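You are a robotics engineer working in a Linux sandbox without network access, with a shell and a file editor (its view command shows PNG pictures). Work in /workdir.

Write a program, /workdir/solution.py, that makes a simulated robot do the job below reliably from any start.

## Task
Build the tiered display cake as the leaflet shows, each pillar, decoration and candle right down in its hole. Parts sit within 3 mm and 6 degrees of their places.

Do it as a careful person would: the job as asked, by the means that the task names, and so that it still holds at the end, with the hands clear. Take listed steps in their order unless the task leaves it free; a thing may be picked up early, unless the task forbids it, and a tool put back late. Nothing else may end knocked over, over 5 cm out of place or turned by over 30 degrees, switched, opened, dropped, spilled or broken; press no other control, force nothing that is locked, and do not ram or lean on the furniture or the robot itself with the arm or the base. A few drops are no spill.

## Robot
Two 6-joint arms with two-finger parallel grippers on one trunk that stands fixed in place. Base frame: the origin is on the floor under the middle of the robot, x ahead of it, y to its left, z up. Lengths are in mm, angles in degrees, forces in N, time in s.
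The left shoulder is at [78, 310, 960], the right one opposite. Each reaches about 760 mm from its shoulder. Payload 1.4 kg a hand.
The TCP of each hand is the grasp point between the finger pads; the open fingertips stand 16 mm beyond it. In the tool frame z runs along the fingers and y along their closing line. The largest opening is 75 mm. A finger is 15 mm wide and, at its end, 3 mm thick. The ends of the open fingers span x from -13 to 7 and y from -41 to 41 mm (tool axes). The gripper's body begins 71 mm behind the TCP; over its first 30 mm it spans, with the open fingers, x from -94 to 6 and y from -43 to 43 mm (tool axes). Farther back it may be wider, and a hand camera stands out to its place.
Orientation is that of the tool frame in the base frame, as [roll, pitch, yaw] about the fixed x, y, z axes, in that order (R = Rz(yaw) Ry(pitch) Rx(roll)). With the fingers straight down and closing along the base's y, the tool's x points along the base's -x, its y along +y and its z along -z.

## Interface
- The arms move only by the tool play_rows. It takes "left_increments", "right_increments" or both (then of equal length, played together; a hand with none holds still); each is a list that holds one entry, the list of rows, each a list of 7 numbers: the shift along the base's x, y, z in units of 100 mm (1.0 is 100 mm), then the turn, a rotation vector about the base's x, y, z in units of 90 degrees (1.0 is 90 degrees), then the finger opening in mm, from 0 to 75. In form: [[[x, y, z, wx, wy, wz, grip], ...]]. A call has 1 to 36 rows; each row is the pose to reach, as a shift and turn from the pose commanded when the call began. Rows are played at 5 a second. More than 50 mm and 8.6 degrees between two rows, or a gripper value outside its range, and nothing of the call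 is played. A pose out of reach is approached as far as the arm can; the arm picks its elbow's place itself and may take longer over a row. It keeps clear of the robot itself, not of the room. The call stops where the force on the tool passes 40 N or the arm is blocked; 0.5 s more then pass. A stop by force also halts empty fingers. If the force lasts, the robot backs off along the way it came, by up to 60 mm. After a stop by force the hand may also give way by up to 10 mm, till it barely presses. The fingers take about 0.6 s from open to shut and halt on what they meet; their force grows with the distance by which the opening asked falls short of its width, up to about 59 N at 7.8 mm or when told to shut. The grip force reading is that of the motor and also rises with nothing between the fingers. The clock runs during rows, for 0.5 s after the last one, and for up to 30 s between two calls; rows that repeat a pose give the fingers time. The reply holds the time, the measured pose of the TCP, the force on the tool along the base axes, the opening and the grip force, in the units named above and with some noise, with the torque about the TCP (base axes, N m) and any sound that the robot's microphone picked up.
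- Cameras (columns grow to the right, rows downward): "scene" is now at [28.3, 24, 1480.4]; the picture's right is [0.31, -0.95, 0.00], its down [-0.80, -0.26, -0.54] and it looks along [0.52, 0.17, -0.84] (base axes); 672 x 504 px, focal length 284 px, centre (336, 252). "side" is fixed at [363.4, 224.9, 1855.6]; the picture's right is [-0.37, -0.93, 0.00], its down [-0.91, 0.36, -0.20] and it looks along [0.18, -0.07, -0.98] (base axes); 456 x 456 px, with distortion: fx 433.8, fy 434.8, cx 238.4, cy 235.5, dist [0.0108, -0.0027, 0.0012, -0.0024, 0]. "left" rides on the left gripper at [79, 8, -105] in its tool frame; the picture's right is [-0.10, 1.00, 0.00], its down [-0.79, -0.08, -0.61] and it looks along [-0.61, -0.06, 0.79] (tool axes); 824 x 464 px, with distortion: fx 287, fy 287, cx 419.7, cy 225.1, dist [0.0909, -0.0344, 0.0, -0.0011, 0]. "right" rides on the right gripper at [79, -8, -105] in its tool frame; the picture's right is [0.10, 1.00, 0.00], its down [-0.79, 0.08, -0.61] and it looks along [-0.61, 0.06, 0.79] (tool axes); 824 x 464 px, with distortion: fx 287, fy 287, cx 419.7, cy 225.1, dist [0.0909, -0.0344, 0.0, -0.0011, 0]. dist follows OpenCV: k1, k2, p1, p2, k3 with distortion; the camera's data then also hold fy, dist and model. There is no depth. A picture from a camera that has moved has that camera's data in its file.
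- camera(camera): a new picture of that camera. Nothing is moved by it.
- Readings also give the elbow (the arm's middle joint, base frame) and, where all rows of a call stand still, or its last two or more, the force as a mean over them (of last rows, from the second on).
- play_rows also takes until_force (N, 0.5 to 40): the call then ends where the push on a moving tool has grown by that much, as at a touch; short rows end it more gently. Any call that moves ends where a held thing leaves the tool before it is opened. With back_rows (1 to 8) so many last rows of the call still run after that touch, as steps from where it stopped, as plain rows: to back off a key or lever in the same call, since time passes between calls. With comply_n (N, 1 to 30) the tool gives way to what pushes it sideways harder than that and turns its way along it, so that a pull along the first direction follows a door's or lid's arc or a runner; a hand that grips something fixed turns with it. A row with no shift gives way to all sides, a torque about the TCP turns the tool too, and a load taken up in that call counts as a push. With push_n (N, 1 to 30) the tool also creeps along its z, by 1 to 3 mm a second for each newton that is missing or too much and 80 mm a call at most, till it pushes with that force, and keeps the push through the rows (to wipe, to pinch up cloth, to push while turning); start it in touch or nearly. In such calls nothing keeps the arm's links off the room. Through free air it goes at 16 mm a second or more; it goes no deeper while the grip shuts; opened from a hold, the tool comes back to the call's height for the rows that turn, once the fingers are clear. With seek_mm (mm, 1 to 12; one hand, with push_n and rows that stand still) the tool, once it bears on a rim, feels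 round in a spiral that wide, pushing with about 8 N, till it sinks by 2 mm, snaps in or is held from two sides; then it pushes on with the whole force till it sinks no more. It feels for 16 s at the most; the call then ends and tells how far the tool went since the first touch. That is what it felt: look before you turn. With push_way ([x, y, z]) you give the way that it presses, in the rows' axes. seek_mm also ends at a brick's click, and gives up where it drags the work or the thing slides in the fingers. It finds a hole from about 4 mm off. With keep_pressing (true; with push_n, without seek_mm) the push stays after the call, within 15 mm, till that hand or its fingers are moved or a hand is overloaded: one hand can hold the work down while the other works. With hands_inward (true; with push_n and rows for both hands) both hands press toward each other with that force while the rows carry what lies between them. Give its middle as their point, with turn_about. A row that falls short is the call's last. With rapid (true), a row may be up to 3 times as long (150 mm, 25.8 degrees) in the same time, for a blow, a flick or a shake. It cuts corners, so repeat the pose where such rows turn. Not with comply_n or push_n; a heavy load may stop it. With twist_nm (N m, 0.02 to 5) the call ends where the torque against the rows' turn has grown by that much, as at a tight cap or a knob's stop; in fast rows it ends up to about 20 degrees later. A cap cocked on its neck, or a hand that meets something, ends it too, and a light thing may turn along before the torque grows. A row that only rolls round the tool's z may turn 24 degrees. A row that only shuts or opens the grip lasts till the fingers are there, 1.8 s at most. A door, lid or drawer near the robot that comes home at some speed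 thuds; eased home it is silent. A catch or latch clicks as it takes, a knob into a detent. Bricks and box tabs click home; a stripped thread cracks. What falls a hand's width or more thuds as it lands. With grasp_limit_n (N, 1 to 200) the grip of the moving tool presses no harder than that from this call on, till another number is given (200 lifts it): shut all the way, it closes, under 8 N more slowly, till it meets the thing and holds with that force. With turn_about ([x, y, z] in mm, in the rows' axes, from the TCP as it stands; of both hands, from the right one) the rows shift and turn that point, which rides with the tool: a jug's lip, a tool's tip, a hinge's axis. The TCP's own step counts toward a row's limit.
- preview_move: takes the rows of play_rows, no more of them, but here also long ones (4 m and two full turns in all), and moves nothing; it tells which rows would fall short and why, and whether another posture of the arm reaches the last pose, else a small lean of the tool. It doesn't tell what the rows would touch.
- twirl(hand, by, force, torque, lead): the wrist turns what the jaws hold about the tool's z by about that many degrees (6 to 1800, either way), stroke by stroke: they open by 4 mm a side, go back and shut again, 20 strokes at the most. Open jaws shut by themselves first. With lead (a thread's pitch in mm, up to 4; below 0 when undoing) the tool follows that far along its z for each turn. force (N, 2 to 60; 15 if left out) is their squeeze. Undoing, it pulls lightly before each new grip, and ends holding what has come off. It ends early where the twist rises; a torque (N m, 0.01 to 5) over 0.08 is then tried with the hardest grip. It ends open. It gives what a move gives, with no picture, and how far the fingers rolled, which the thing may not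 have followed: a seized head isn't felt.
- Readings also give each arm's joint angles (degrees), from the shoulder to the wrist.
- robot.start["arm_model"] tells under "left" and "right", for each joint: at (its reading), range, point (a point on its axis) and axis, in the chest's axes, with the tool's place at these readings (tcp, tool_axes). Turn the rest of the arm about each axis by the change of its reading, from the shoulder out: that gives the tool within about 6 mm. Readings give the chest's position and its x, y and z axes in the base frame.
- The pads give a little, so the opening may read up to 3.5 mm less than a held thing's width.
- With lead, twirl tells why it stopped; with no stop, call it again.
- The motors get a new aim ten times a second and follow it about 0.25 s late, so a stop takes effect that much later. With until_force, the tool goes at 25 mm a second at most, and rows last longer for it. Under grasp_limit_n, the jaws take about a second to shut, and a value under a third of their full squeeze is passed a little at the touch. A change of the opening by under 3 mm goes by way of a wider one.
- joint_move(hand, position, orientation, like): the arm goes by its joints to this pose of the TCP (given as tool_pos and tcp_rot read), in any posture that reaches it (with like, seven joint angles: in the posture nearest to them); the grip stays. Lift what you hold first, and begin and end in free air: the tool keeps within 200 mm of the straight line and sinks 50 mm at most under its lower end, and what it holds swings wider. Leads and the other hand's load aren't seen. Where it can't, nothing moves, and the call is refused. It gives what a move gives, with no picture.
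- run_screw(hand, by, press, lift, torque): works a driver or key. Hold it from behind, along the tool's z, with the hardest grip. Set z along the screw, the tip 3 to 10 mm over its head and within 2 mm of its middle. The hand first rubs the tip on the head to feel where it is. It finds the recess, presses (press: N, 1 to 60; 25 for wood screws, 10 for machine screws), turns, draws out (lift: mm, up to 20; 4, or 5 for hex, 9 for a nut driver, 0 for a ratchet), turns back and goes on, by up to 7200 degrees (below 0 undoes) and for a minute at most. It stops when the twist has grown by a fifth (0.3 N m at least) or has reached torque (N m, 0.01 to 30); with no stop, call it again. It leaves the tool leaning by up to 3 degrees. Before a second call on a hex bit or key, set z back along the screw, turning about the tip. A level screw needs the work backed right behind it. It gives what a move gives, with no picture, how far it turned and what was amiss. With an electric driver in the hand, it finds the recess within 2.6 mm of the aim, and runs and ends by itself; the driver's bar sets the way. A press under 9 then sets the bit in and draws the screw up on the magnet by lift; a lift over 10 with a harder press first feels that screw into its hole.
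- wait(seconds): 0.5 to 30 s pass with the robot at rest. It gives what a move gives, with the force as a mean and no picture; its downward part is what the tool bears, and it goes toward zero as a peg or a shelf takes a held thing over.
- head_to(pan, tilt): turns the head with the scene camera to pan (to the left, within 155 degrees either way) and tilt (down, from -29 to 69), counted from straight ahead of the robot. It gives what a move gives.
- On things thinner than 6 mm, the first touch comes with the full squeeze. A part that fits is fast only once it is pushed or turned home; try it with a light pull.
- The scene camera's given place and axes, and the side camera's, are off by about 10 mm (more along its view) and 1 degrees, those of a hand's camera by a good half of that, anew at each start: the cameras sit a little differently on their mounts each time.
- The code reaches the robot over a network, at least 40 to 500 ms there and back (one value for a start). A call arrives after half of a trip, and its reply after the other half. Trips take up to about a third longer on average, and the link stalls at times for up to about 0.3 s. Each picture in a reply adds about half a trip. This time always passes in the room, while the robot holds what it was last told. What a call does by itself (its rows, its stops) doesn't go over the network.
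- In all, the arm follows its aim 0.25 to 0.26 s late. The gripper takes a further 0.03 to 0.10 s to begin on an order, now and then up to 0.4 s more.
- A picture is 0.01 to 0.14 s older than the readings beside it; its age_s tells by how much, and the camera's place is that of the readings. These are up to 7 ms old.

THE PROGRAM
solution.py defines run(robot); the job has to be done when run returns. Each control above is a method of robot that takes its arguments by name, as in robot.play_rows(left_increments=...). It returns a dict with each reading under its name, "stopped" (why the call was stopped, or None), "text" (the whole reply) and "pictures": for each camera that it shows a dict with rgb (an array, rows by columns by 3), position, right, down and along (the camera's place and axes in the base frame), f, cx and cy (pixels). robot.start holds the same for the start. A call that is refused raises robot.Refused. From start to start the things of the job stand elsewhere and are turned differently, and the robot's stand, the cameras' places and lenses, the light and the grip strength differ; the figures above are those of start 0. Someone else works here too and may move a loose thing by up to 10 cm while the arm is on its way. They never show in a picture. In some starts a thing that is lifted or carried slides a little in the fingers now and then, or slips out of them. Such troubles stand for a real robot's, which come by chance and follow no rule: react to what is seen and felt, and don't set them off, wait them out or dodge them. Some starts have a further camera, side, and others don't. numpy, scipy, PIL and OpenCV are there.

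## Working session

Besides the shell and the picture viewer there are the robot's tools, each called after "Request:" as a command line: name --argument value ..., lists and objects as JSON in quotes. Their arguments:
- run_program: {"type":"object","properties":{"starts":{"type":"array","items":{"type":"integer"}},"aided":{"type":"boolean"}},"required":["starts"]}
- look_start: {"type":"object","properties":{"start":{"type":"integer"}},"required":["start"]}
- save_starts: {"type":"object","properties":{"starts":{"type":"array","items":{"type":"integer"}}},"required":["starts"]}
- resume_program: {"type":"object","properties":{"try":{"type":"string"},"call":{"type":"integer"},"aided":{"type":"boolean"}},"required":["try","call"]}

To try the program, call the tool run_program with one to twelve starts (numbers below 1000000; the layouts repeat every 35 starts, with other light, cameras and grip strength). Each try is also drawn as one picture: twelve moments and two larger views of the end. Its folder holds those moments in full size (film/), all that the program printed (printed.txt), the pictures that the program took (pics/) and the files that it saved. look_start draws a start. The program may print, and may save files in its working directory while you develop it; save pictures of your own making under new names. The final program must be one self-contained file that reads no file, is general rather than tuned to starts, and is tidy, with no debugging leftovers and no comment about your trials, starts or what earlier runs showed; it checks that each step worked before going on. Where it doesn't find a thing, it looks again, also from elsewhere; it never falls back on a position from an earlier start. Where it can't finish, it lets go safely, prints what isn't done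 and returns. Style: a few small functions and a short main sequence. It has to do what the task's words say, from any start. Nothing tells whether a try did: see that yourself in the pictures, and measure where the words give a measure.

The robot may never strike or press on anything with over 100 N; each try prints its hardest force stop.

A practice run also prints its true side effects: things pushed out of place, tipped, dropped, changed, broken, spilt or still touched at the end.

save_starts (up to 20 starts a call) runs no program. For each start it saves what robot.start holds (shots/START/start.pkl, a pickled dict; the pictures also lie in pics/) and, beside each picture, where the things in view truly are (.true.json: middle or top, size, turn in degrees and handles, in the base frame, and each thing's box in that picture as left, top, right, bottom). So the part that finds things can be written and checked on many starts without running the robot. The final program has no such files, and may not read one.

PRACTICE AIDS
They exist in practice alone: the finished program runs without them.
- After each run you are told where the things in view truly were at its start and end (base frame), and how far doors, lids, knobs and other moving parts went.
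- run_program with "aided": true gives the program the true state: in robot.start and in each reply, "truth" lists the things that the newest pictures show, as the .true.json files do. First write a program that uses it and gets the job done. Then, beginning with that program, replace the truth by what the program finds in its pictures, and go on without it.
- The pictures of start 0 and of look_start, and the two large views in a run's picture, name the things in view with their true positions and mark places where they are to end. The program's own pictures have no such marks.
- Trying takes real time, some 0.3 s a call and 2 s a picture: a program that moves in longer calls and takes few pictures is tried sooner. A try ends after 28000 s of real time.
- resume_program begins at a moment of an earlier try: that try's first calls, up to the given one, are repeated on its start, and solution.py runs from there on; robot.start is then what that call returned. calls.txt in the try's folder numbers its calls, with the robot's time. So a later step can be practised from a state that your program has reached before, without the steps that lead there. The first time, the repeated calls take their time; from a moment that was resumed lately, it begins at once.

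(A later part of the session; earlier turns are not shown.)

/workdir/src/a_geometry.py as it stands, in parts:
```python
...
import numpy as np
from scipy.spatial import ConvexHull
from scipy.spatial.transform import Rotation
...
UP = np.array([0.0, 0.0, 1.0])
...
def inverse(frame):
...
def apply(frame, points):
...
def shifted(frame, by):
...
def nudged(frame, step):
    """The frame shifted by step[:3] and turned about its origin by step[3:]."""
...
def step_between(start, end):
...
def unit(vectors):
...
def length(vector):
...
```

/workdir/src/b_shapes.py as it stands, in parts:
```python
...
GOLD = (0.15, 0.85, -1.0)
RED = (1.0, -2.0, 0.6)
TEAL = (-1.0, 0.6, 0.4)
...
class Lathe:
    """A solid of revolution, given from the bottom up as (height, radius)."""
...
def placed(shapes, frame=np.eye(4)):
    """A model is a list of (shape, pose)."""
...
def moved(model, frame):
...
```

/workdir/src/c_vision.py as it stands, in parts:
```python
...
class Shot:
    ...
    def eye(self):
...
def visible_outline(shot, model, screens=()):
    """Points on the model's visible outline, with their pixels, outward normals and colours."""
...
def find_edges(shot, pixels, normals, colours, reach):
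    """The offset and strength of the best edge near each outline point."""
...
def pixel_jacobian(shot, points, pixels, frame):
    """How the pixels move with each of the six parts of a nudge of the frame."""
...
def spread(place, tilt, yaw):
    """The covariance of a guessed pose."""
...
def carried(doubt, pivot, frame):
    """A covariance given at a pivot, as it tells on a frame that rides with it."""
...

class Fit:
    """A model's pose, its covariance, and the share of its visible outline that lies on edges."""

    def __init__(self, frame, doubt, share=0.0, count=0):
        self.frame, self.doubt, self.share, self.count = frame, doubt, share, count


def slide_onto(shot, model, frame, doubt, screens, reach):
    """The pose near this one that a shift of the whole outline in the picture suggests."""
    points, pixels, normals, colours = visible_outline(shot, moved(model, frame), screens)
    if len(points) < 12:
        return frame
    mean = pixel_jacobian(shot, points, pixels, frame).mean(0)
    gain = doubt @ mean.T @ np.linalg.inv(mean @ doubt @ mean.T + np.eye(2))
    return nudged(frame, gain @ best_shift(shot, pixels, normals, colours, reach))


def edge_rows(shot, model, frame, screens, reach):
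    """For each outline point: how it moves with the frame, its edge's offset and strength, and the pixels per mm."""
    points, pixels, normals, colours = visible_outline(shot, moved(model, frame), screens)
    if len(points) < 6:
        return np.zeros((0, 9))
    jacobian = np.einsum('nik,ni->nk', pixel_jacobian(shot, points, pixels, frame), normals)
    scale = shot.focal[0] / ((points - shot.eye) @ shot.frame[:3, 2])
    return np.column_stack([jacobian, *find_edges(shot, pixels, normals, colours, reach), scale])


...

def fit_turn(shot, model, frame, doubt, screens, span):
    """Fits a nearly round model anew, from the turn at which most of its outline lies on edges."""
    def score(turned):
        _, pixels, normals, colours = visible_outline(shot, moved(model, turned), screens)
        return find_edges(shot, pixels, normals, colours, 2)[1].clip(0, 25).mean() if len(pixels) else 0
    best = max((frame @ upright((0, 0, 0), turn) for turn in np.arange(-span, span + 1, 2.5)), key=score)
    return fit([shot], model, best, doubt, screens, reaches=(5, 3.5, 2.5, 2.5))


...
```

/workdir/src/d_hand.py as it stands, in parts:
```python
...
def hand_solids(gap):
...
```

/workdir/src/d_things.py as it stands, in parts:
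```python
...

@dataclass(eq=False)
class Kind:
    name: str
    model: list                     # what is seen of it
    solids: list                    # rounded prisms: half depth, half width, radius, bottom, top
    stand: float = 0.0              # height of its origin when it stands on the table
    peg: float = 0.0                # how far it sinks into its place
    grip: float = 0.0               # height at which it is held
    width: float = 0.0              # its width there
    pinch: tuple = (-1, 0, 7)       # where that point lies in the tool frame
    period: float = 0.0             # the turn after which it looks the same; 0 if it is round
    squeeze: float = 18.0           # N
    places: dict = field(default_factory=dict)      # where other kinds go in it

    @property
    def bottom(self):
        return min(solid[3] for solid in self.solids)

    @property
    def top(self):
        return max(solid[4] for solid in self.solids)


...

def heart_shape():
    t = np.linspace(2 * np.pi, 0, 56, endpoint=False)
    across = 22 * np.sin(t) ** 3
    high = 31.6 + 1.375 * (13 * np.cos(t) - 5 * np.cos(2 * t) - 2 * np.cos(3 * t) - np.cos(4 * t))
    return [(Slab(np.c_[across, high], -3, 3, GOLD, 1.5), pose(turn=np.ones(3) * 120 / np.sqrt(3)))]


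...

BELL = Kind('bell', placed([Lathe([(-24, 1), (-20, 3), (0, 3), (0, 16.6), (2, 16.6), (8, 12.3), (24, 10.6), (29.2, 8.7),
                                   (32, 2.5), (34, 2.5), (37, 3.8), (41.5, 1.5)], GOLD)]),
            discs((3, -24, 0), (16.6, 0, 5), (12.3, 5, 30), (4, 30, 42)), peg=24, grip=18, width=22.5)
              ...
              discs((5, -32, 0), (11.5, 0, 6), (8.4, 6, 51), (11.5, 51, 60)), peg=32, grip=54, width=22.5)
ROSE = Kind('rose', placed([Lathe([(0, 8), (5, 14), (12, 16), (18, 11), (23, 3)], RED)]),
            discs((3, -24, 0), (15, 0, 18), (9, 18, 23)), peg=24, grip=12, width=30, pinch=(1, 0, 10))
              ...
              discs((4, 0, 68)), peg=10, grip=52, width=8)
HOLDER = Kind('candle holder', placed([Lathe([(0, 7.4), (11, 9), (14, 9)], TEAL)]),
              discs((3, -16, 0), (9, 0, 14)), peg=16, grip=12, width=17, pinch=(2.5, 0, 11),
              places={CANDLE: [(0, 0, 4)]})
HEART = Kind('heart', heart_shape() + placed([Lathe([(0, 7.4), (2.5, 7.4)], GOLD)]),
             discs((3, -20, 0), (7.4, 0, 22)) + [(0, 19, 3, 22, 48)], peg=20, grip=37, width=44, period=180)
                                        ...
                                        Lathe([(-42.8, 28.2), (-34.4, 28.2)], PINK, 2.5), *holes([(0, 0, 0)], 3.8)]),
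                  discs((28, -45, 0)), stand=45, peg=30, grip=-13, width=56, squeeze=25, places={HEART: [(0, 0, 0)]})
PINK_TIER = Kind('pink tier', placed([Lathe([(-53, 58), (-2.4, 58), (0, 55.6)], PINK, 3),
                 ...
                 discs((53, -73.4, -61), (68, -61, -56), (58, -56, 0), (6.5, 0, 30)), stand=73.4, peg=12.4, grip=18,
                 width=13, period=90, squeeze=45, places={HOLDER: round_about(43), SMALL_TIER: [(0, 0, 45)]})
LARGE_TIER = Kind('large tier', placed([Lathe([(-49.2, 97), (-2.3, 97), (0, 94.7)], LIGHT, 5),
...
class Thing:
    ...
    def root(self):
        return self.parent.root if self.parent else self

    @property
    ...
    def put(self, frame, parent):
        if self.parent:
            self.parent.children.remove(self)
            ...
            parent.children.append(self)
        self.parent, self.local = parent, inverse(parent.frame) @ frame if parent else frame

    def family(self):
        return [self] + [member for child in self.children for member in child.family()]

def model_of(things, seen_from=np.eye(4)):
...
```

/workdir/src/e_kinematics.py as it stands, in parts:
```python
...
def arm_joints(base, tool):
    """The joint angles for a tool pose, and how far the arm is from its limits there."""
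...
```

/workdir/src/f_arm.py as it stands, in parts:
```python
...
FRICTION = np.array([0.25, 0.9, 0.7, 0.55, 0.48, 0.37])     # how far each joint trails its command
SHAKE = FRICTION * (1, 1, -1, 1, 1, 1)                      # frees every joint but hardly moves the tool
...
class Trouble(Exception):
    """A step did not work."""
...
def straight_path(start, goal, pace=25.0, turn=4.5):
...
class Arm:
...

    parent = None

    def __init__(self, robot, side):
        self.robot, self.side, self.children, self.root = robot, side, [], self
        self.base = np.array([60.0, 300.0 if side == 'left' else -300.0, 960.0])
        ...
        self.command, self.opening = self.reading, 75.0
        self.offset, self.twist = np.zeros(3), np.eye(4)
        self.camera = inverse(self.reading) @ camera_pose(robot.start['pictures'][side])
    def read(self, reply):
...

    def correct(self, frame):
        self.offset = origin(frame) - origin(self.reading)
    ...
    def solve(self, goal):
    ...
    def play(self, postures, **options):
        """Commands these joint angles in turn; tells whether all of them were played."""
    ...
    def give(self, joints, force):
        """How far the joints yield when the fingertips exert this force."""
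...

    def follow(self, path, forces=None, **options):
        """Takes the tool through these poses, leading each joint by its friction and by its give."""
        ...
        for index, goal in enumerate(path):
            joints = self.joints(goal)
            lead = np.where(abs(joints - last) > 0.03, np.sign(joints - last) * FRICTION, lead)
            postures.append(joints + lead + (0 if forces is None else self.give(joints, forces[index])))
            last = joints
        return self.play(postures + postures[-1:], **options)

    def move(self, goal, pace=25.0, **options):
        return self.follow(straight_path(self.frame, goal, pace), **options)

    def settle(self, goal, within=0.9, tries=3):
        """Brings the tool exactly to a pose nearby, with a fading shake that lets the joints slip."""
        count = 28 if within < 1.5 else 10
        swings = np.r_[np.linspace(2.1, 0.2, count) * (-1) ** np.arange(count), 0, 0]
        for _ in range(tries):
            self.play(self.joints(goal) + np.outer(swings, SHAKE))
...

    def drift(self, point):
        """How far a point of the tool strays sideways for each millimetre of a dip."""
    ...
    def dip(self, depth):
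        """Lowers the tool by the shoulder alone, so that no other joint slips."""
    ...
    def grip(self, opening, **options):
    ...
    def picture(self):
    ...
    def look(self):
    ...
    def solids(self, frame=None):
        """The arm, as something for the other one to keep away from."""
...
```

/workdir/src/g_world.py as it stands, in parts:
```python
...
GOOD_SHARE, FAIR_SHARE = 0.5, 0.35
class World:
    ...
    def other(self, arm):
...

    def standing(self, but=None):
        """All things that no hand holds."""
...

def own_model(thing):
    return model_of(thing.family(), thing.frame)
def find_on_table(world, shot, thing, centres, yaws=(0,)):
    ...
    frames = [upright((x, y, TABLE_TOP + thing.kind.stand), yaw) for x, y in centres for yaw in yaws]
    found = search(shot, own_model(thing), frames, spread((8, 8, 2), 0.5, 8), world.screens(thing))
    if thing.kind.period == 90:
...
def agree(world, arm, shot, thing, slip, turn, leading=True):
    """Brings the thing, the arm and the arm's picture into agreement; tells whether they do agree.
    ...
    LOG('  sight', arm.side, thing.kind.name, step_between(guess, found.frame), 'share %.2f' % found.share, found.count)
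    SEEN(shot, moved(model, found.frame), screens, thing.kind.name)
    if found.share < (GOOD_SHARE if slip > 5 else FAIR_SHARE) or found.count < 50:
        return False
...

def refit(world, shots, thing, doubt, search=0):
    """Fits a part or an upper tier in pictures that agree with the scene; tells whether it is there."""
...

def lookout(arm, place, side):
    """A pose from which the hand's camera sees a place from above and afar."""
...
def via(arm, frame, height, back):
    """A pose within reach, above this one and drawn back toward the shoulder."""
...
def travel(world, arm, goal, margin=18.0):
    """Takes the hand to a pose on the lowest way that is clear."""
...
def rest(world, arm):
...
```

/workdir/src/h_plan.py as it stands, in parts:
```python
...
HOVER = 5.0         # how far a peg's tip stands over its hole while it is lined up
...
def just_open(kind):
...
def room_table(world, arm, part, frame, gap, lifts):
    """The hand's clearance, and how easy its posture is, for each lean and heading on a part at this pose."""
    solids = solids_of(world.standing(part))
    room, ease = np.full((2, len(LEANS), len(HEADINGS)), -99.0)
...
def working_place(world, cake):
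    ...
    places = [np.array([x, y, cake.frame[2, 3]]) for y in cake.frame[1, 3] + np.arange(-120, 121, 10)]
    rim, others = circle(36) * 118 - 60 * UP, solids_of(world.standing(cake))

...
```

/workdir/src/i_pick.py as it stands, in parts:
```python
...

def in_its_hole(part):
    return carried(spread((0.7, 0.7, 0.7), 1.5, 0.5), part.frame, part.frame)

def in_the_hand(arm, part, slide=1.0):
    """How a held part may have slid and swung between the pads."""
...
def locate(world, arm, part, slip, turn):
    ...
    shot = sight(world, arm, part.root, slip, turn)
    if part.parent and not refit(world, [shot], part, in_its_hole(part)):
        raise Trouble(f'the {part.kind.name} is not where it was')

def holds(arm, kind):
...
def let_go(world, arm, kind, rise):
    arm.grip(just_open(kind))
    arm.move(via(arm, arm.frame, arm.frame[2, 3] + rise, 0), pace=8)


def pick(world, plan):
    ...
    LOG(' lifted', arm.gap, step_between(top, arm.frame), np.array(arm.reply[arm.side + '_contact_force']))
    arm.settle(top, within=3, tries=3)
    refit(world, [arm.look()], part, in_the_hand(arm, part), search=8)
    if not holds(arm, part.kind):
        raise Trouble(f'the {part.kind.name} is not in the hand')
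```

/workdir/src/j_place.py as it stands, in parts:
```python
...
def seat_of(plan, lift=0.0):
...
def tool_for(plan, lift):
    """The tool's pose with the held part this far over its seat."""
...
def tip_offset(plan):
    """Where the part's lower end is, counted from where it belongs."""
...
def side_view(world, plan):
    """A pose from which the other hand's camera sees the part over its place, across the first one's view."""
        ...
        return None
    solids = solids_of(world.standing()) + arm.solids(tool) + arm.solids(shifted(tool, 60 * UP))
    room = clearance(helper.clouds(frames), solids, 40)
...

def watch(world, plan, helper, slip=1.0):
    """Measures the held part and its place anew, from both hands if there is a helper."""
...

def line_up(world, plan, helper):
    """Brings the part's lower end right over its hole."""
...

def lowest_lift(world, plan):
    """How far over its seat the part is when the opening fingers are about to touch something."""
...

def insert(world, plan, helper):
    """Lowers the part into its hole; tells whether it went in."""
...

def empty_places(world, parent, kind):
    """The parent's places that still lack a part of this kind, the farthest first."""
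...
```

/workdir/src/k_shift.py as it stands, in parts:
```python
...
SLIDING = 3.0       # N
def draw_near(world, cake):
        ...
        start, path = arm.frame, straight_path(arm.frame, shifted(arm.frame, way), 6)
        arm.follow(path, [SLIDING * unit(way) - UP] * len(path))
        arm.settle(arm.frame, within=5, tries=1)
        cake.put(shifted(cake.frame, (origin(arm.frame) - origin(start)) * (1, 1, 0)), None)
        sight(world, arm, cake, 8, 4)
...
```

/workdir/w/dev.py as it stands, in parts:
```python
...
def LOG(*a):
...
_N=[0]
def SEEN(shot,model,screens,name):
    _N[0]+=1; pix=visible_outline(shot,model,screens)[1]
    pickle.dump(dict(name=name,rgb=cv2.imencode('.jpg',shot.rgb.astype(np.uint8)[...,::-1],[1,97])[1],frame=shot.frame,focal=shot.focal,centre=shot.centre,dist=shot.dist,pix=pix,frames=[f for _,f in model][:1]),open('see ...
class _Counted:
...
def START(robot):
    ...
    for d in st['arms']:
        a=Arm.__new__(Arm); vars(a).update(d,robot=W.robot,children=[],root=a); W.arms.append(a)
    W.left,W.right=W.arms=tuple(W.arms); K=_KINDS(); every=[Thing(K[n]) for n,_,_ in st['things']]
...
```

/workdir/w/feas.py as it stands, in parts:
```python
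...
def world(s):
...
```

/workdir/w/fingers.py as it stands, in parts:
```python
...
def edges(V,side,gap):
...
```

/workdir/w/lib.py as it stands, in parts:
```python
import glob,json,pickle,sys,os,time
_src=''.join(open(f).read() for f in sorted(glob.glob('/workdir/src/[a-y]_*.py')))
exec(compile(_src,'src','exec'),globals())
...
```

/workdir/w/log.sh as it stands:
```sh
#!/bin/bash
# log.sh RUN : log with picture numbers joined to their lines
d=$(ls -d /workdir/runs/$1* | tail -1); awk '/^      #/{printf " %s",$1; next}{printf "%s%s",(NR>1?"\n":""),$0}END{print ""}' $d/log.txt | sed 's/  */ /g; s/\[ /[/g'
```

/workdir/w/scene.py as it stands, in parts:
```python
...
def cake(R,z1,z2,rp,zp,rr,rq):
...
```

View /workdir/w/a.png

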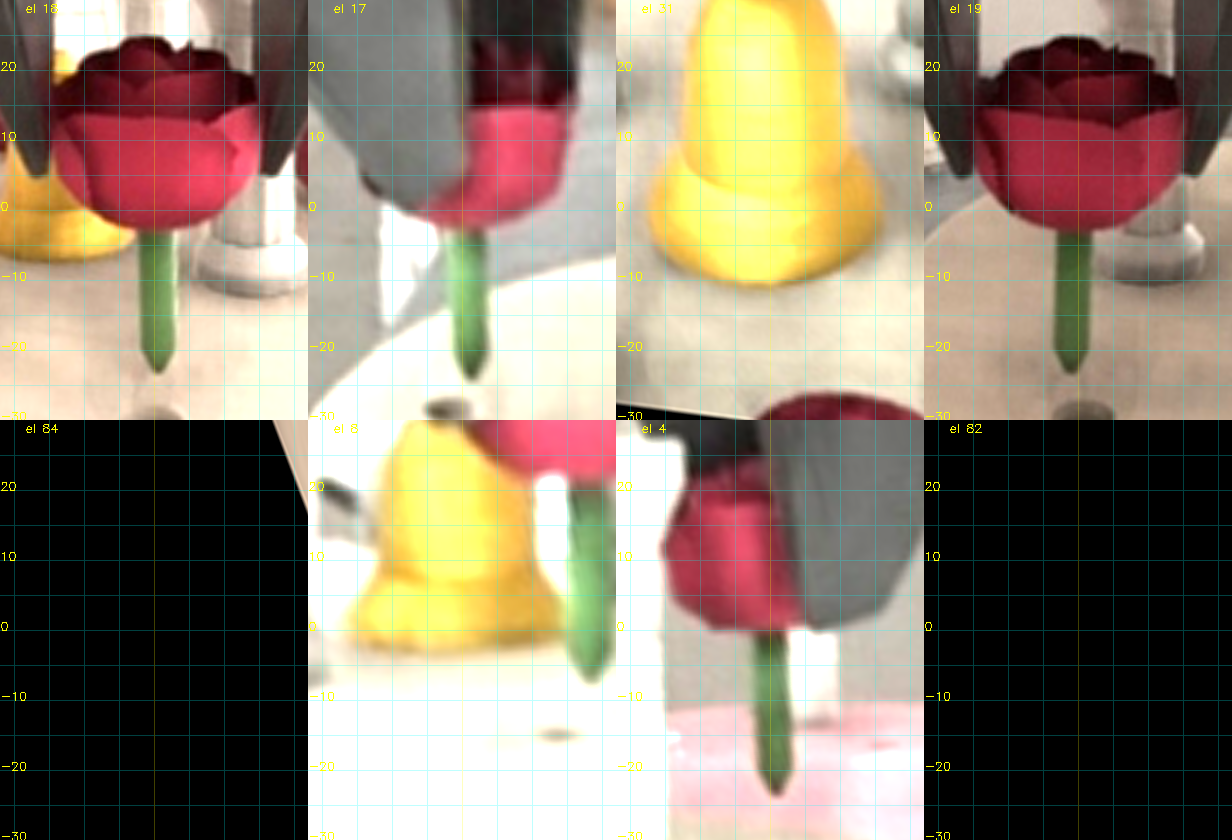

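```bash
cd /workdir && python3 - <<'EOF'
def sub(f,a,b,n=1):
    f='/workdir/src/'+f; s=open(f).read(); assert s.count(a)>=1,(f,a); open(f,'w').write(s.replace(a,b) if n==0 else s.replace(a,b,n))
def between(f,a,b,new):
    f='/workdir/src/'+f; s=open(f).read(); i=s.index(a); j=s.index(b,i) if b else len(s); open(f,'w').write(s[:i]+new+s[j:])
sub('b_shapes.py','TEAL = ','GREEN = (-1.0, 1.0, -0.4)\nTEAL = ')
sub('d_things.py','def heart_shape():','''def stem(long, colour):
    return Lathe([(-long, 0.8), (3.5 - long, 2.6), (0, 2.6)], colour, 1.0)


def heart_shape():''')
sub('d_things.py','''placed([Lathe([(-24, 1), (-20, 3), (0, 3), (0, 16.6), (2, 16.6), (8, 12.3), (24, 10.6), (29.2, 8.7),
                                   (32, 2.5), (34, 2.5), (37, 3.8), (41.5, 1.5)], GOLD)]),''','''placed([Lathe([(0, 16.6), (2, 16.6), (8, 12.3), (24, 10.6), (29.2, 8.7), (32, 2.5), (34, 2.5),
                                   (37, 3.8), (41.5, 1.5)], GOLD), stem(23.5, GOLD)]),''')
sub('d_things.py','[Lathe([(0, 8), (5, 14), (12, 16), (18, 11), (23, 3)], RED)]','[Lathe([(0, 7.5), (5, 13), (11, 15), (17.5, 14.2), (22.5, 6)], RED, 2.5), stem(23.5, GREEN)]')
sub('d_things.py','(14, 9)], TEAL)]','(14, 9)], TEAL), stem(16, TEAL)]')
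sub('d_things.py','(2.5, 7.4)], GOLD)]','(2.5, 7.4)], GOLD), stem(20, GOLD)]')
sub('d_things.py','''    places: dict''','''    weight: float = 0.0
    places: dict''')
sub('d_things.py','squeeze=45,','squeeze=45, weight=1.4,')
sub('d_things.py','squeeze=25,','squeeze=25, weight=0.3,')
sub('d_things.py','''    def family(self):
        return [self] + [member for child in self.children for member in child.family()]''','''    def family(self, but=()):
        return [self] + [member for child in self.children if child not in but for member in child.family(but)]

    def lineage(self):
        return [self] + (self.parent.lineage() if self.parent else [])

    def correct(self, frame):
        self.local = inverse(self.parent.frame) @ frame if self.parent else frame''')
sub('d_things.py','''        self.parent, self.local = parent, inverse(parent.frame) @ frame if parent else frame
''','''        self.parent = parent
        self.correct(frame)
''')
sub('d_things.py','''        return self.parent.root if self.parent else self
''','''        return self.lineage()[-1]
''')
# vision
between('c_vision.py','def edge_rows(','def fit_turn(','''class Evidence:
    """A model's visible outline, set against the nearest edges in a picture."""

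    def __init__(self, shot, model, screens, reach):
        self.shot = shot
        self.points, self.pixels, self.normals, colours = visible_outline(shot, model, screens)
        self.offsets, self.strength = np.zeros((2, len(self.points)))
        if len(self.points):
            self.offsets, self.strength = find_edges(shot, self.pixels, self.normals, colours, reach)

    def jacobian(self, frame):
        """How the outline moves across itself with each of the six parts of a nudge of a frame."""
        return np.einsum('nik,ni->nk', pixel_jacobian(self.shot, self.points, self.pixels, frame), self.normals)

    def matches(self):
        pixels_per_mm = self.shot.focal[0] / ((self.points - self.shot.eye) @ self.shot.frame[:3, 2])
        return (self.strength > 5) & (abs(self.offsets) < np.maximum(1.3, 0.8 * pixels_per_mm))


def robust_step(evidence, jacobian, prior, back, reach):
    """The step that best lays the outlines on their edges, against the pull back to the guess."""
    offsets = np.concatenate([item.offsets for item in evidence])
    trust = np.clip((np.concatenate([item.strength for item in evidence]) - 3) / 12, 0, 1)
    step = np.zeros(len(prior))
    for scale in (reach / 2, reach / 3, reach / 4, reach / 4):
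        weights = trust / (1 + ((offsets - jacobian @ step) / scale) ** 2) ** 2 / (2 + 2 * scale ** 2)
        step = np.linalg.solve(prior + jacobian.T @ (jacobian * weights[:, None]),
                               prior @ back + jacobian.T @ (weights * offsets))
    return step


def fit(shot, model, guess, doubt, screens=(), search=0, reaches=(10, 7, 5, 3.5, 2.5, 2.5)):
    """Moves a model from its guessed pose till its outline lies on the picture's edges."""
    frame = slide_onto(shot, model, guess, doubt, screens, search) if search else guess
    for reach in reaches:
        seen = Evidence(shot, moved(model, frame), screens, reach)
        if len(seen.points) < 12:
            return Fit(guess, 0.0, 0)
        step = robust_step([seen], seen.jacobian(frame), np.linalg.inv(doubt), step_between(frame, guess), reach)
        frame = nudged(frame, step)
    return Fit(frame, seen.matches().mean(), len(seen.points))


''')
between('c_vision.py','class Fit:','def slide_onto','''@dataclass
class Fit:
    frame: np.ndarray
    share: float        # of the visible outline that lies on edges
    count: int          # of the outline's visible points


''')
sub('c_vision.py','fit([shot],','fit(shot,',0)
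sub('d_hand.py','fit([shot],','fit(shot,',0)
sub('g_world.py','fit([shot],','fit(shot,',0)
sub('a_geometry.py','from scipy.spatial import ConvexHull','from scipy.linalg import block_diag\nfrom scipy.spatial import ConvexHull')
# arm
sub('f_arm.py','''    parent = None

''','')
sub('f_arm.py','''        self.robot, self.side, self.children, self.root = robot, side, [], self''','''        self.robot, self.side, self.children = robot, side, []''')
sub('f_arm.py','''        self.offset, self.twist = np.zeros(3), np.eye(4)''','''        self.offset, self.twist, self.sag = np.zeros(3), np.eye(4), np.zeros(6)''')
sub('f_arm.py','''    def correct(self, frame):''','''    def lineage(self):
        return [self]

    def correct(self, frame):''')
between('f_arm.py','    def follow(','    def move(','''    def lead(self, joints, force=np.zeros(3)):
        """How far the joints' command has to be ahead of them, to bear the load and to exert this force."""
        force = force + UP * sum(thing.kind.weight for thing in self.children)
        return self.sag + (self.give(joints, force) if force.any() else 0)

    def follow(self, path, force=np.zeros(3)):
        """Takes the tool through these poses, leading each joint by its friction and by its give."""
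        last, postures = self.joints(self.frame), []
        drag = np.clip(arm_joints(self.base, self.command)[0] - last - self.lead(last), -FRICTION, FRICTION)
        for goal in path:
            joints = self.joints(goal)
            drag = np.where(abs(joints - last) > 0.03, np.sign(joints - last) * FRICTION, drag)
            postures.append(joints + drag + self.lead(joints, force))
            last = joints
        return self.play(postures + postures[-1:])

''')
sub('f_arm.py','''    def move(self, goal, pace=25.0, **options):
        return self.follow(straight_path(self.frame, goal, pace), **options)''','''    def move(self, goal, pace=25.0):
        return self.follow(straight_path(self.frame, goal, pace))''')
between('f_arm.py','        for _ in range(tries):','    def drift','''        joints = self.joints(goal)
        for _ in range(tries):
            self.play(joints + self.lead(joints) + np.outer(swings, SHAKE))
            miss = step_between(goal, self.frame)[:3]
            lag = (joints - self.joints(self.frame)) * np.clip(length(miss) / 4, 0.35, 0.9)
            self.sag = np.clip(self.sag + lag, -1.5 * FRICTION, 1.5 * FRICTION)
            LOG('   settle', step_between(goal, self.frame), 'sag', self.sag)
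            if length(miss * (1, 1, 0.4)) < within:
                break

''')
sub('k_shift.py','[SLIDING * unit(way) - UP] * len(path))','SLIDING * unit(way) - UP)')
sub('k_shift.py','        arm.settle(arm.frame, within=5, tries=1)\n','        arm.move(arm.frame)\n')
between('g_world.py','def refit(','def lookout(','''def adjust(world, shots, things, doubts, reaches=(5, 3.5, 2.5, 2)):
    """Corrects arms and things all at once, each within its doubt, till the things fit all the arms' pictures.

    Tells for each thing the share of its visible outline that lies on edges.
    """
    prior = block_diag(*map(np.linalg.inv, doubts.values()))
    gone = np.zeros(len(prior))
    for reach in reaches:
        evidence, rows = {}, []
        for (arm, shot), thing in product(shots.items(), things):
            shot.frame, members = arm.frame @ arm.camera, thing.family(but=things)
            seen = evidence[arm, thing] = Evidence(shot, model_of(members), world.screens(members), reach)
            signs = [(body in thing.lineage()) - (body is arm) for body in doubts]
            rows.append(np.hstack([sign * seen.jacobian(body.frame) for sign, body in zip(signs, doubts)]))
        step = robust_step(evidence.values(), np.vstack(rows), prior, -gone, reach)
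        gone += step
        for body, nudge in zip(doubts, step.reshape(-1, 6)):
            body.correct(nudged(body.frame, nudge))
    matches = {thing: np.concatenate([evidence[arm, thing].matches() for arm in shots]) for thing in things}
    for body, nudge in zip(doubts, gone.reshape(-1, 6)): LOG('    moved', getattr(body, 'side', None) or body.kind.name, nudge)
    LOG('  adjust', *['%s/%s %.2f(%d)' % (a.side[0], t.kind.name, e.matches().sum() / max(1, len(e.points)), len(e.points)) for (a, t), e in evidence.items()])
    for shot in shots.values(): SEEN(shot, model_of([m for t in things for m in t.family(but=things)]), world.screens([m for t in things for m in t.family()]), things[-1].kind.name, things[-1].frame)
    return {thing: found.sum() / max(len(found), 25) for thing, found in matches.items()}


''')
between('g_world.py','    def standing(','def own_model','''    def standing(self, but=()):
        """All things that no hand holds."""
        return [member for thing in self.things if not thing.parent for member in thing.family() if member not in but]

    def screens(self, seen):
        """All that may hide these things."""
        hands = [entry for arm in self.arms for entry in moved(hand_solids(arm.gap), arm.frame)]
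        held = [thing for arm in self.arms for thing in arm.children if thing not in seen]
        return hands + model_of(held + self.standing(but=seen))


''')
sub('g_world.py','world.screens(thing)','world.screens(thing.family())',0)
sub('g_world.py',"    SEEN(shot, moved(model, found.frame), screens, thing.kind.name)\n","    if found.share < 0.6: SEEN(shot, moved(model, found.frame), screens, thing.kind.name, found.frame)\n")
sub('h_plan.py','world.standing(part)','world.standing(but=part.family())')
sub('h_plan.py','world.standing(cake)','world.standing(but=cake.family())')
# pick
between('i_pick.py','def in_its_hole','def in_the_hand','''IN_ITS_HOLE = spread(0.7, 1.5, 0.5)
ARM_DOUBT = spread(2, 0.7, 0.7)


''')
sub('i_pick.py','''    if part.parent and not refit(world, [shot], part, in_its_hole(part)):
        raise Trouble(f'the {part.kind.name} is not where it was')''','''    if part.parent:
        shares = adjust(world, {arm: shot}, [part.root, part], {arm: ARM_DOUBT, part: IN_ITS_HOLE})
        if shares[part] < FAIR_SHARE:
            raise Trouble(f'the {part.kind.name} is not where it was')''')
sub('i_pick.py','''    arm.settle(top, within=3, tries=3)
    refit(world, [arm.look()], part, in_the_hand(arm, part), search=8)
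''','''    adjust(world, {arm: arm.look()}, [part], {part: in_the_hand(arm, part)})
''')
between('j_place.py','def watch(','def line_up','''def align(world, plan, shots):
    """Roughly aligns the arms, which have just come here, with the cake."""
    arm, part, root = plan.arm, plan.part, plan.parent.root
    agreed = [each for each, shot in shots.items() if agree(world, each, shot, root, 12, 5, leading=each is arm)]
    if not agreed:
        raise Trouble(f'the {root.kind.name} is not where it was')
    if arm not in agreed:
        doubt = carried(spread(8, 2, 3), arm.frame, part.frame)
        found = fit(shots[agreed[0]], part.kind.model, part.frame, doubt, world.screens([part]), search=25)
        LOG('  held by helper', step_between(part.frame, found.frame), found.share, found.count)
        arm.correct(found.frame @ inverse(part.local))


def watch(world, plan, eyes, first=False):
    """Measures the held part and its place anew with these arms' cameras."""
    arm, part, root = plan.arm, plan.part, plan.parent.root
    if not holds(arm, part.kind):
        raise Trouble(f'the {part.kind.name} slipped out of the hand')
    shots = {each: each.look() for each in eyes}
    if first:
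        align(world, plan, shots)
    doubts = {each: ARM_DOUBT for each in eyes} | {part: in_the_hand(arm, part)}
    if plan.parent is not root:
        doubts[plan.parent] = IN_ITS_HOLE
    shares = adjust(world, shots, [*dict.fromkeys([root, plan.parent, part])], doubts)
    if min(shares.values()) < FAIR_SHARE:
        LOG('POOR', [(t.kind.name, s) for t, s in shares.items()])
    LOG(' tip', tip_offset(plan), 'tilt', step_between(seat_of(plan), part.frame)[3:])
    return tip_offset(plan)


''')
between('j_place.py','def line_up','def lowest_lift','''def line_up(world, plan, eyes):
    """Brings the part's lower end right over its hole."""
    arm, lift = plan.arm, plan.part.kind.peg + HOVER
    aim = lift * UP - arm.drift(apply(seat_of(plan), plan.part.kind.bottom * UP)) * HOVER
    for _ in range(5):
        arm.settle(shifted(tool_for(plan, 0), aim))
        miss = watch(world, plan, eyes) - aim
        if length(miss * (1, 1, 0.3)) < 1.2:
            return


''')
between('j_place.py','def insert(','def empty_places','''def insert(world, plan, eyes):
    """Lowers the part into its hole; tells whether it went in."""
    arm, peg = plan.arm, plan.part.kind.peg
    line_up(world, plan, eyes)
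    arm.dip(HOVER + 10)
    if watch(world, plan, eyes)[2] < peg - 3:
        lift = lowest_lift(world, plan)
        arm.move(tool_for(plan, lift), pace=5)
        arm.settle(tool_for(plan, lift), within=2, tries=1)
        if watch(world, plan, eyes)[2] < min(lift + 4, peg - 3):
            return True
    arm.move(tool_for(plan, peg + HOVER + 3), pace=6)
    return False


def place(world, plan):
    arm, part, helper = plan.arm, plan.part, world.other(plan.arm)
    kind = part.kind
    travel(world, arm, via(arm, tool_for(plan, kind.peg + 25), 0, 0))
    view, eyes = side_view(world, plan), [arm]
    if view is not None:
        travel(world, helper, view)
        eyes.append(helper)
    watch(world, plan, eyes, first=True)
    arm.move(tool_for(plan, kind.peg + HOVER + 5), pace=8)
    if not any(insert(world, plan, eyes) for _ in range(4)):
        raise Trouble(f'the {kind.name} did not go into its place')
    part.put(seat_of(plan), plan.parent)
    let_go(world, arm, kind, kind.top - kind.grip + 22)
    doubts = {each: ARM_DOUBT for each in eyes} | {part: spread((1, 1, 3), 2.5, 2)}
    shares = adjust(world, {each: each.look() for each in eyes}, [part.root, part], doubts, (8, 5, 3.5, 2.5, 2))
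    LOG('SEATED', kind.name, shares[part], step_between(seat_of(plan), part.frame))
    rest(world, helper)


''')
sub('j_place.py',"arm.solids(shifted(tool, 60 * UP))","arm.solids(shifted(tool, 60 * UP)) + [(inverse(hovering), kind.solids)]")
sub('i_pick.py','''    arm.grip(just_open(kind))
''','''    arm.grip(just_open(kind))
    arm.sag = np.zeros(6)
''')
s=open('/workdir/w/dev.py').read()
s=s.replace('def SEEN(shot,model,screens,name):','def SEEN(shot,model,screens,name,at):').replace("frames=[f for _,f in model][:1]","frames=[at]").replace("vars(a).update(d,robot=W.robot,children=[],root=a)","a.sag=np.zeros(6); vars(a).update(d,robot=W.robot,children=[])")
open('/workdir/w/dev.py','w').write(s)
EOF
w/resume.sh 021 356; grep -n "refit\|\.doubt" src/*.py; tail -3 runs/021_start0/calls.txt
```

```text
369 1075.8 s camera
370 1081.2 s play_rows
371 1081.6 s camera
```

Request:
resume_program --try "021_start0" --call 356

```text
start 0: the program crashed; ended at 1847 s after 252 calls; force stops 0; side effects: dc holder1 on the floor; picture: runs/022_start0/film.png
truly, at the start (base frame, mm): large cake tier middle [548.0, 180.0, 781.0], turned -94.0 degrees; cake pillar middle [504.0, 609.0, 796.0], turned -92.0 degrees; sugar rose middle [448.0, 611.0, 781.0], turned -92.0 degrees; candle holder middle [478.0, -231.0, 765.0], turned -91.0 degrees; cake candle middle [534.0, -232.0, 780.0], turned -91.0 degrees; cake pillar middle [503.0, 559.0, 796.0], turned -92.0 degrees; sugar rose middle [447.0, 561.0, 781.0], turned -92.0 degrees; candle holder middle [479.0, -181.0, 765.0], turned -91.0 degrees; cake candle middle [535.0, -182.0, 780.0], turned -91.0 degrees; cake pillar middle [501.0, 509.0, 796.0], turned -92.0 degrees; sugar rose middle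 [445.0, 511.0, 781.0], turned -92.0 degrees; candle holder middle [480.0, -131.0, 765.0], turned -91.0 degrees; cake candle middle [536.0, -132.0, 780.0], turned -91.0 degrees; cake pillar middle [500.0, 459.0, 796.0], turned -92.0 degrees; sugar rose middle [444.0, 461.0, 781.0], turned -92.0 degrees; candle holder middle [481.0, -81.0, 765.0], turned -91.0 degrees
truly, at the end (base frame, mm): large cake tier middle [474.0, 193.0, 781.0], turned -93.0 degrees; cake pillar middle [443.0, 228.0, 836.0], turned -141.0 degrees; sugar rose middle [550.0, 189.0, 821.0], turned -132.0 degrees; candle holder middle [478.0, -231.0, 765.0], turned -91.0 degrees; cake candle middle [534.0, -232.0, 780.0], turned -91.0 degrees; cake pillar middle [439.0, 162.0, 836.0], turned -158.0 degrees; sugar rose middle [469.0, 118.0, 821.0], turned 146.0 degrees; candle holder middle [138.0, 516.0, 8.0], turned 51.0 degrees; cake candle middle [535.0, -182.0, 780.0], turned -91.0 degrees; cake pillar middle [509.0, 224.0, 836.0], turned -140.0 degrees; sugar rose middle [398.0, 197.0, 821.0], turned -138.0 degrees; candle holder middle [472.0, 149.0, 940.0], turned -26.0 degrees; cake candle middle [536.0, -132.0, 780.0], turned -91.0 degrees; cake pillar middle [505.0, 158.0, 836.0], turned -147.0 degrees; sugar rose middle [479.0, 269.0, 821.0], turned -168.0 degrees; candle holder middle [518.0, 189.0, 940.0], turned -49.0 degrees
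Traceback (most recent call last):
  File "solution.py", line 1509, in run
    fill(world, pink, HOLDER)
    ~~~~^^^^^^^^^^^^^^^^^^^^^
  File "solution.py", line 1415, in fill
    pick(world, plan)
    ~~~~^^^^^^^^^^^^^
  File "solution.py", line 1260, in pick
    grasp(world, arm, part, plan.grasp)
    ~~~~~^^^^^^^^^^^^^^^^^^^^^^^^^^^^^^
  File "solution.py", line 1238, in grasp
    locate(world, arm, part, 12, 6)
    ~~~~~~^^^^^^^^^^^^^^^^^^^^^^^^^
  File "solution.py", line 1225, in locate
    raise Trouble(f'the {part.kind.name} is not where it was')
<run_path>.Trouble: the candle holder is not where it was
```

```bash
cd /workdir; w/log.sh 022 | cut -c1-150 | head -75
```

```text
PLAN pink tier left [45.0 -7.5 -7.5 30.0 30.0] [689.4 399.9 813.4]
 travel left [683.9 401.4 884.6] rise 30 0 spare 2.5 [18.9 28.2] 19
 sight left pink tier [-3.7 19.3 -4.9 1.1 -0.5 1.3] share 0.87 172
 sight left pink tier [1.8 0.5 0.4 0.2 0.1 -0.5] share 0.75 260
 settle [0.7 -0.5 -4.1 -0.1 0.1 -0.1] sag [0.0 -0.5 0.2 0.2 0.0 0.0]
 settle [-2.0 -0.1 -1.0 -0.1 0.3 0.1] sag [0.0 -0.4 -0.1 0.2 0.0 0.0]
 settle [-0.4 0.5 1.5 -0.0 0.1 0.0] sag [-0.0 -0.4 -0.0 0.1 0.1 0.0]
 grasp miss [-0.4 0.5 1.5 -0.0 0.1 0.0]
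 gripped pink tier 12.10 [-0.5 -1.0 -0.1 -0.2 0.2 -0.1] 41.00
 lifted 12.00 [-0.8 -0.6 -3.8 -0.2 0.7 -0.1] [-1.9 -0.3 -4.4]
 moved pink tier [-0.0 -0.1 0.7 -0.0 0.1 -0.1]
 adjust l/pink tier 0.88(225) #1
 travel left [467.9 189.8 1003.3] rise 90 0 spare 6.6 [11.2 24.6] 19
 side view 162 0.67
 travel right [532.9 59.5 991.6] rise 0 0 spare 12.0 [30.0 30.0] 31
 sight left large tier [0.0 0.0 0.0 0.0 0.0 -10.0] share 0.00 0 #2
 sight right large tier [-7.5 1.0 -1.7 0.2 4.6 0.8] share 0.57 923 #3
 held by helper [-2.6 3.1 -6.3 0.1 -0.9 0.5] 0.73 309
 moved left [-0.3 0.6 -0.2 -0.2 -0.2 0.0]
 moved right [-0.7 0.5 0.6 -0.3 -0.2 -0.2]
 moved pink tier [0.0 0.0 -0.1 -0.0 0.0 0.1]
 adjust l/large tier 0.00(0) l/pink tier 0.87(225) r/large tier 0.61(828) r/pink tier 0.74(302) #4 #5
 tip [-5.6 4.9 32.6] tilt [0.1 -0.3 0.5]
 settle [-0.5 -0.2 -1.3 0.1 0.5 -0.1] sag [-0.0 -0.5 0.1 -0.1 0.1 0.0]
 moved left [-0.2 -0.2 -0.0 0.1 0.0 0.0]
 moved right [-0.8 0.8 0.2 -0.2 -0.2 -0.2]
 moved pink tier [0.0 -0.0 -0.0 -0.0 0.0 0.0]
 adjust l/large tier 0.00(0) l/pink tier 0.85(225) r/large tier 0.58(581) r/pink tier 0.76(312) #6 #7
 tip [-0.5 -0.4 16.0] tilt [0.2 0.5 -0.1]
 settle [-2.0 0.8 -0.1 0.0 0.2 0.0] sag [-0.0 -0.3 -0.1 -0.2 0.1 0.0]
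 settle [-0.0 0.9 -1.3 0.1 0.3 0.2] sag [-0.1 -0.3 -0.0 -0.3 0.1 0.0]
 settle [0.7 -0.1 -0.5 0.1 0.2 -0.0] sag [-0.1 -0.4 0.1 -0.4 0.1 0.0]
 moved left [0.1 0.1 0.1 0.0 -0.0 0.0]
 moved right [-0.5 0.8 -0.2 -0.0 -0.1 -0.0]
 moved pink tier [0.0 0.0 0.0 0.1 -0.0 0.1]
 adjust l/large tier 0.00(0) l/pink tier 0.85(225) r/large tier 0.60(612) r/pink tier 0.78(302) #8 #9
 tip [1.6 -0.1 17.1] tilt [0.1 0.1 0.1]
 moved left [0.7 -0.8 0.8 -0.3 -0.2 -0.0]
 moved right [0.4 -0.1 0.2 -0.1 0.0 0.1]
 moved pink tier [0.0 -0.0 0.1 -0.0 -0.0 -0.1]
 adjust l/large tier 0.00(0) l/pink tier 0.87(225) r/large tier 0.66(408) r/pink tier 0.80(306) #10 #11
 tip [-0.2 -1.2 4.0] tilt [0.4 1.8 -0.1]
 settle [0.0 0.3 0.0 0.1 0.1 -0.0] sag [-0.1 -0.4 0.1 -0.4 0.1 0.0]
 moved left [-0.2 0.1 -0.2 0.1 -0.1 -0.0]
 moved right [-0.3 -0.0 0.5 -0.1 -0.1 -0.0]
 moved pink tier [-0.0 0.0 -0.0 0.0 -0.0 0.0]
 adjust l/large tier 0.00(0) l/pink tier 0.88(225) r/large tier 0.72(381) r/pink tier 0.78(310) #12 #13
 tip [-0.1 0.6 -0.2] tilt [0.2 -0.0 -0.0]
 moved left [0.0 -1.9 1.3 -0.1 -0.2 -0.1]
 moved right [0.4 -1.7 -0.2 0.2 0.2 -0.2]
 moved pink tier [-0.6 1.5 -1.7 -1.9 -0.6 0.2]
 adjust l/large tier 0.00(0) l/pink tier 0.90(212) r/large tier 0.67(386) r/pink tier 0.76(350) #14 #15
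SEATED pink tier 0.81 [-0.6 1.5 -1.7 -1.9 -0.6 0.2]
 travel right [230.0 -530.0 1050.0] rise 0 0 spare 12.0 [30.0 30.0] 30
CHECK pink tier call 392 sim 1138.50 real 661 cpu 10
PLAN small tier left [55.0 -30.0 -7.5 11.1 24.8] [655.4 -56.1 785.0]
 travel left [649.9 -53.0 825.2] rise 90 0 spare 2.3 [30.0 27.5] 19
 sight left small tier [-8.6 10.4 3.3 -1.6 -0.2 -0.0] share 0.96 101
 sight left small tier [-0.7 1.9 -0.2 -0.3 -0.1 -0.0] share 0.61 173
 settle [0.9 -0.6 -0.8 0.0 0.1 -0.1] sag [-0.0 -0.2 0.3 -0.1 0.1 -0.0]
 grasp miss [0.9 -0.6 -0.8 0.0 0.1 -0.1]
 gripped small tier 53.90 [0.1 0.8 -0.4 0.0 0.1 0.0] 22.90
 lifted 53.90 [-3.0 1.5 -9.4 0.4 0.6 -0.0] [7.1 -3.6 -3.0]
 moved small tier [-0.3 0.1 1.2 -0.2 -0.2 0.0]
 adjust l/small tier 0.76(154) #16
 travel left [468.0 192.1 1029.0] rise 150 0 spare 9.6 [6.5 30.0] 21
 side view 112 0.49
 travel right [532.9 42.3 1052.7] rise 0 0 spare 12.0 [30.0 30.0] 31
 sight left large tier [-2.6 7.3 -1.0 1.9 0.3 0.4] share 0.90 143
 sight right large tier [-11.2 5.9 -3.7 2.0 5.0 -0.8] share 0.92 253
 moved left [-0.0 0.0 0.2 0.0 0.1 -0.0]
 moved right [-0.2 0.1 -0.1 0.0 -0.1 -0.0]
 moved small tier [-0.3 0.1 0.1 -0.1 -0.3 0.0]
 moved pink tier [0.0 -0.0 -0.0 -0.0 -0.0 0.1]
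 adjust l/large tier 0.00(0) l/pink tier 0.89(143) l/small tier 0.76(154) r/large tier 0.00(0) r/pink tier 0.91(255) r/small tier 0.84(156) #17 #18
```

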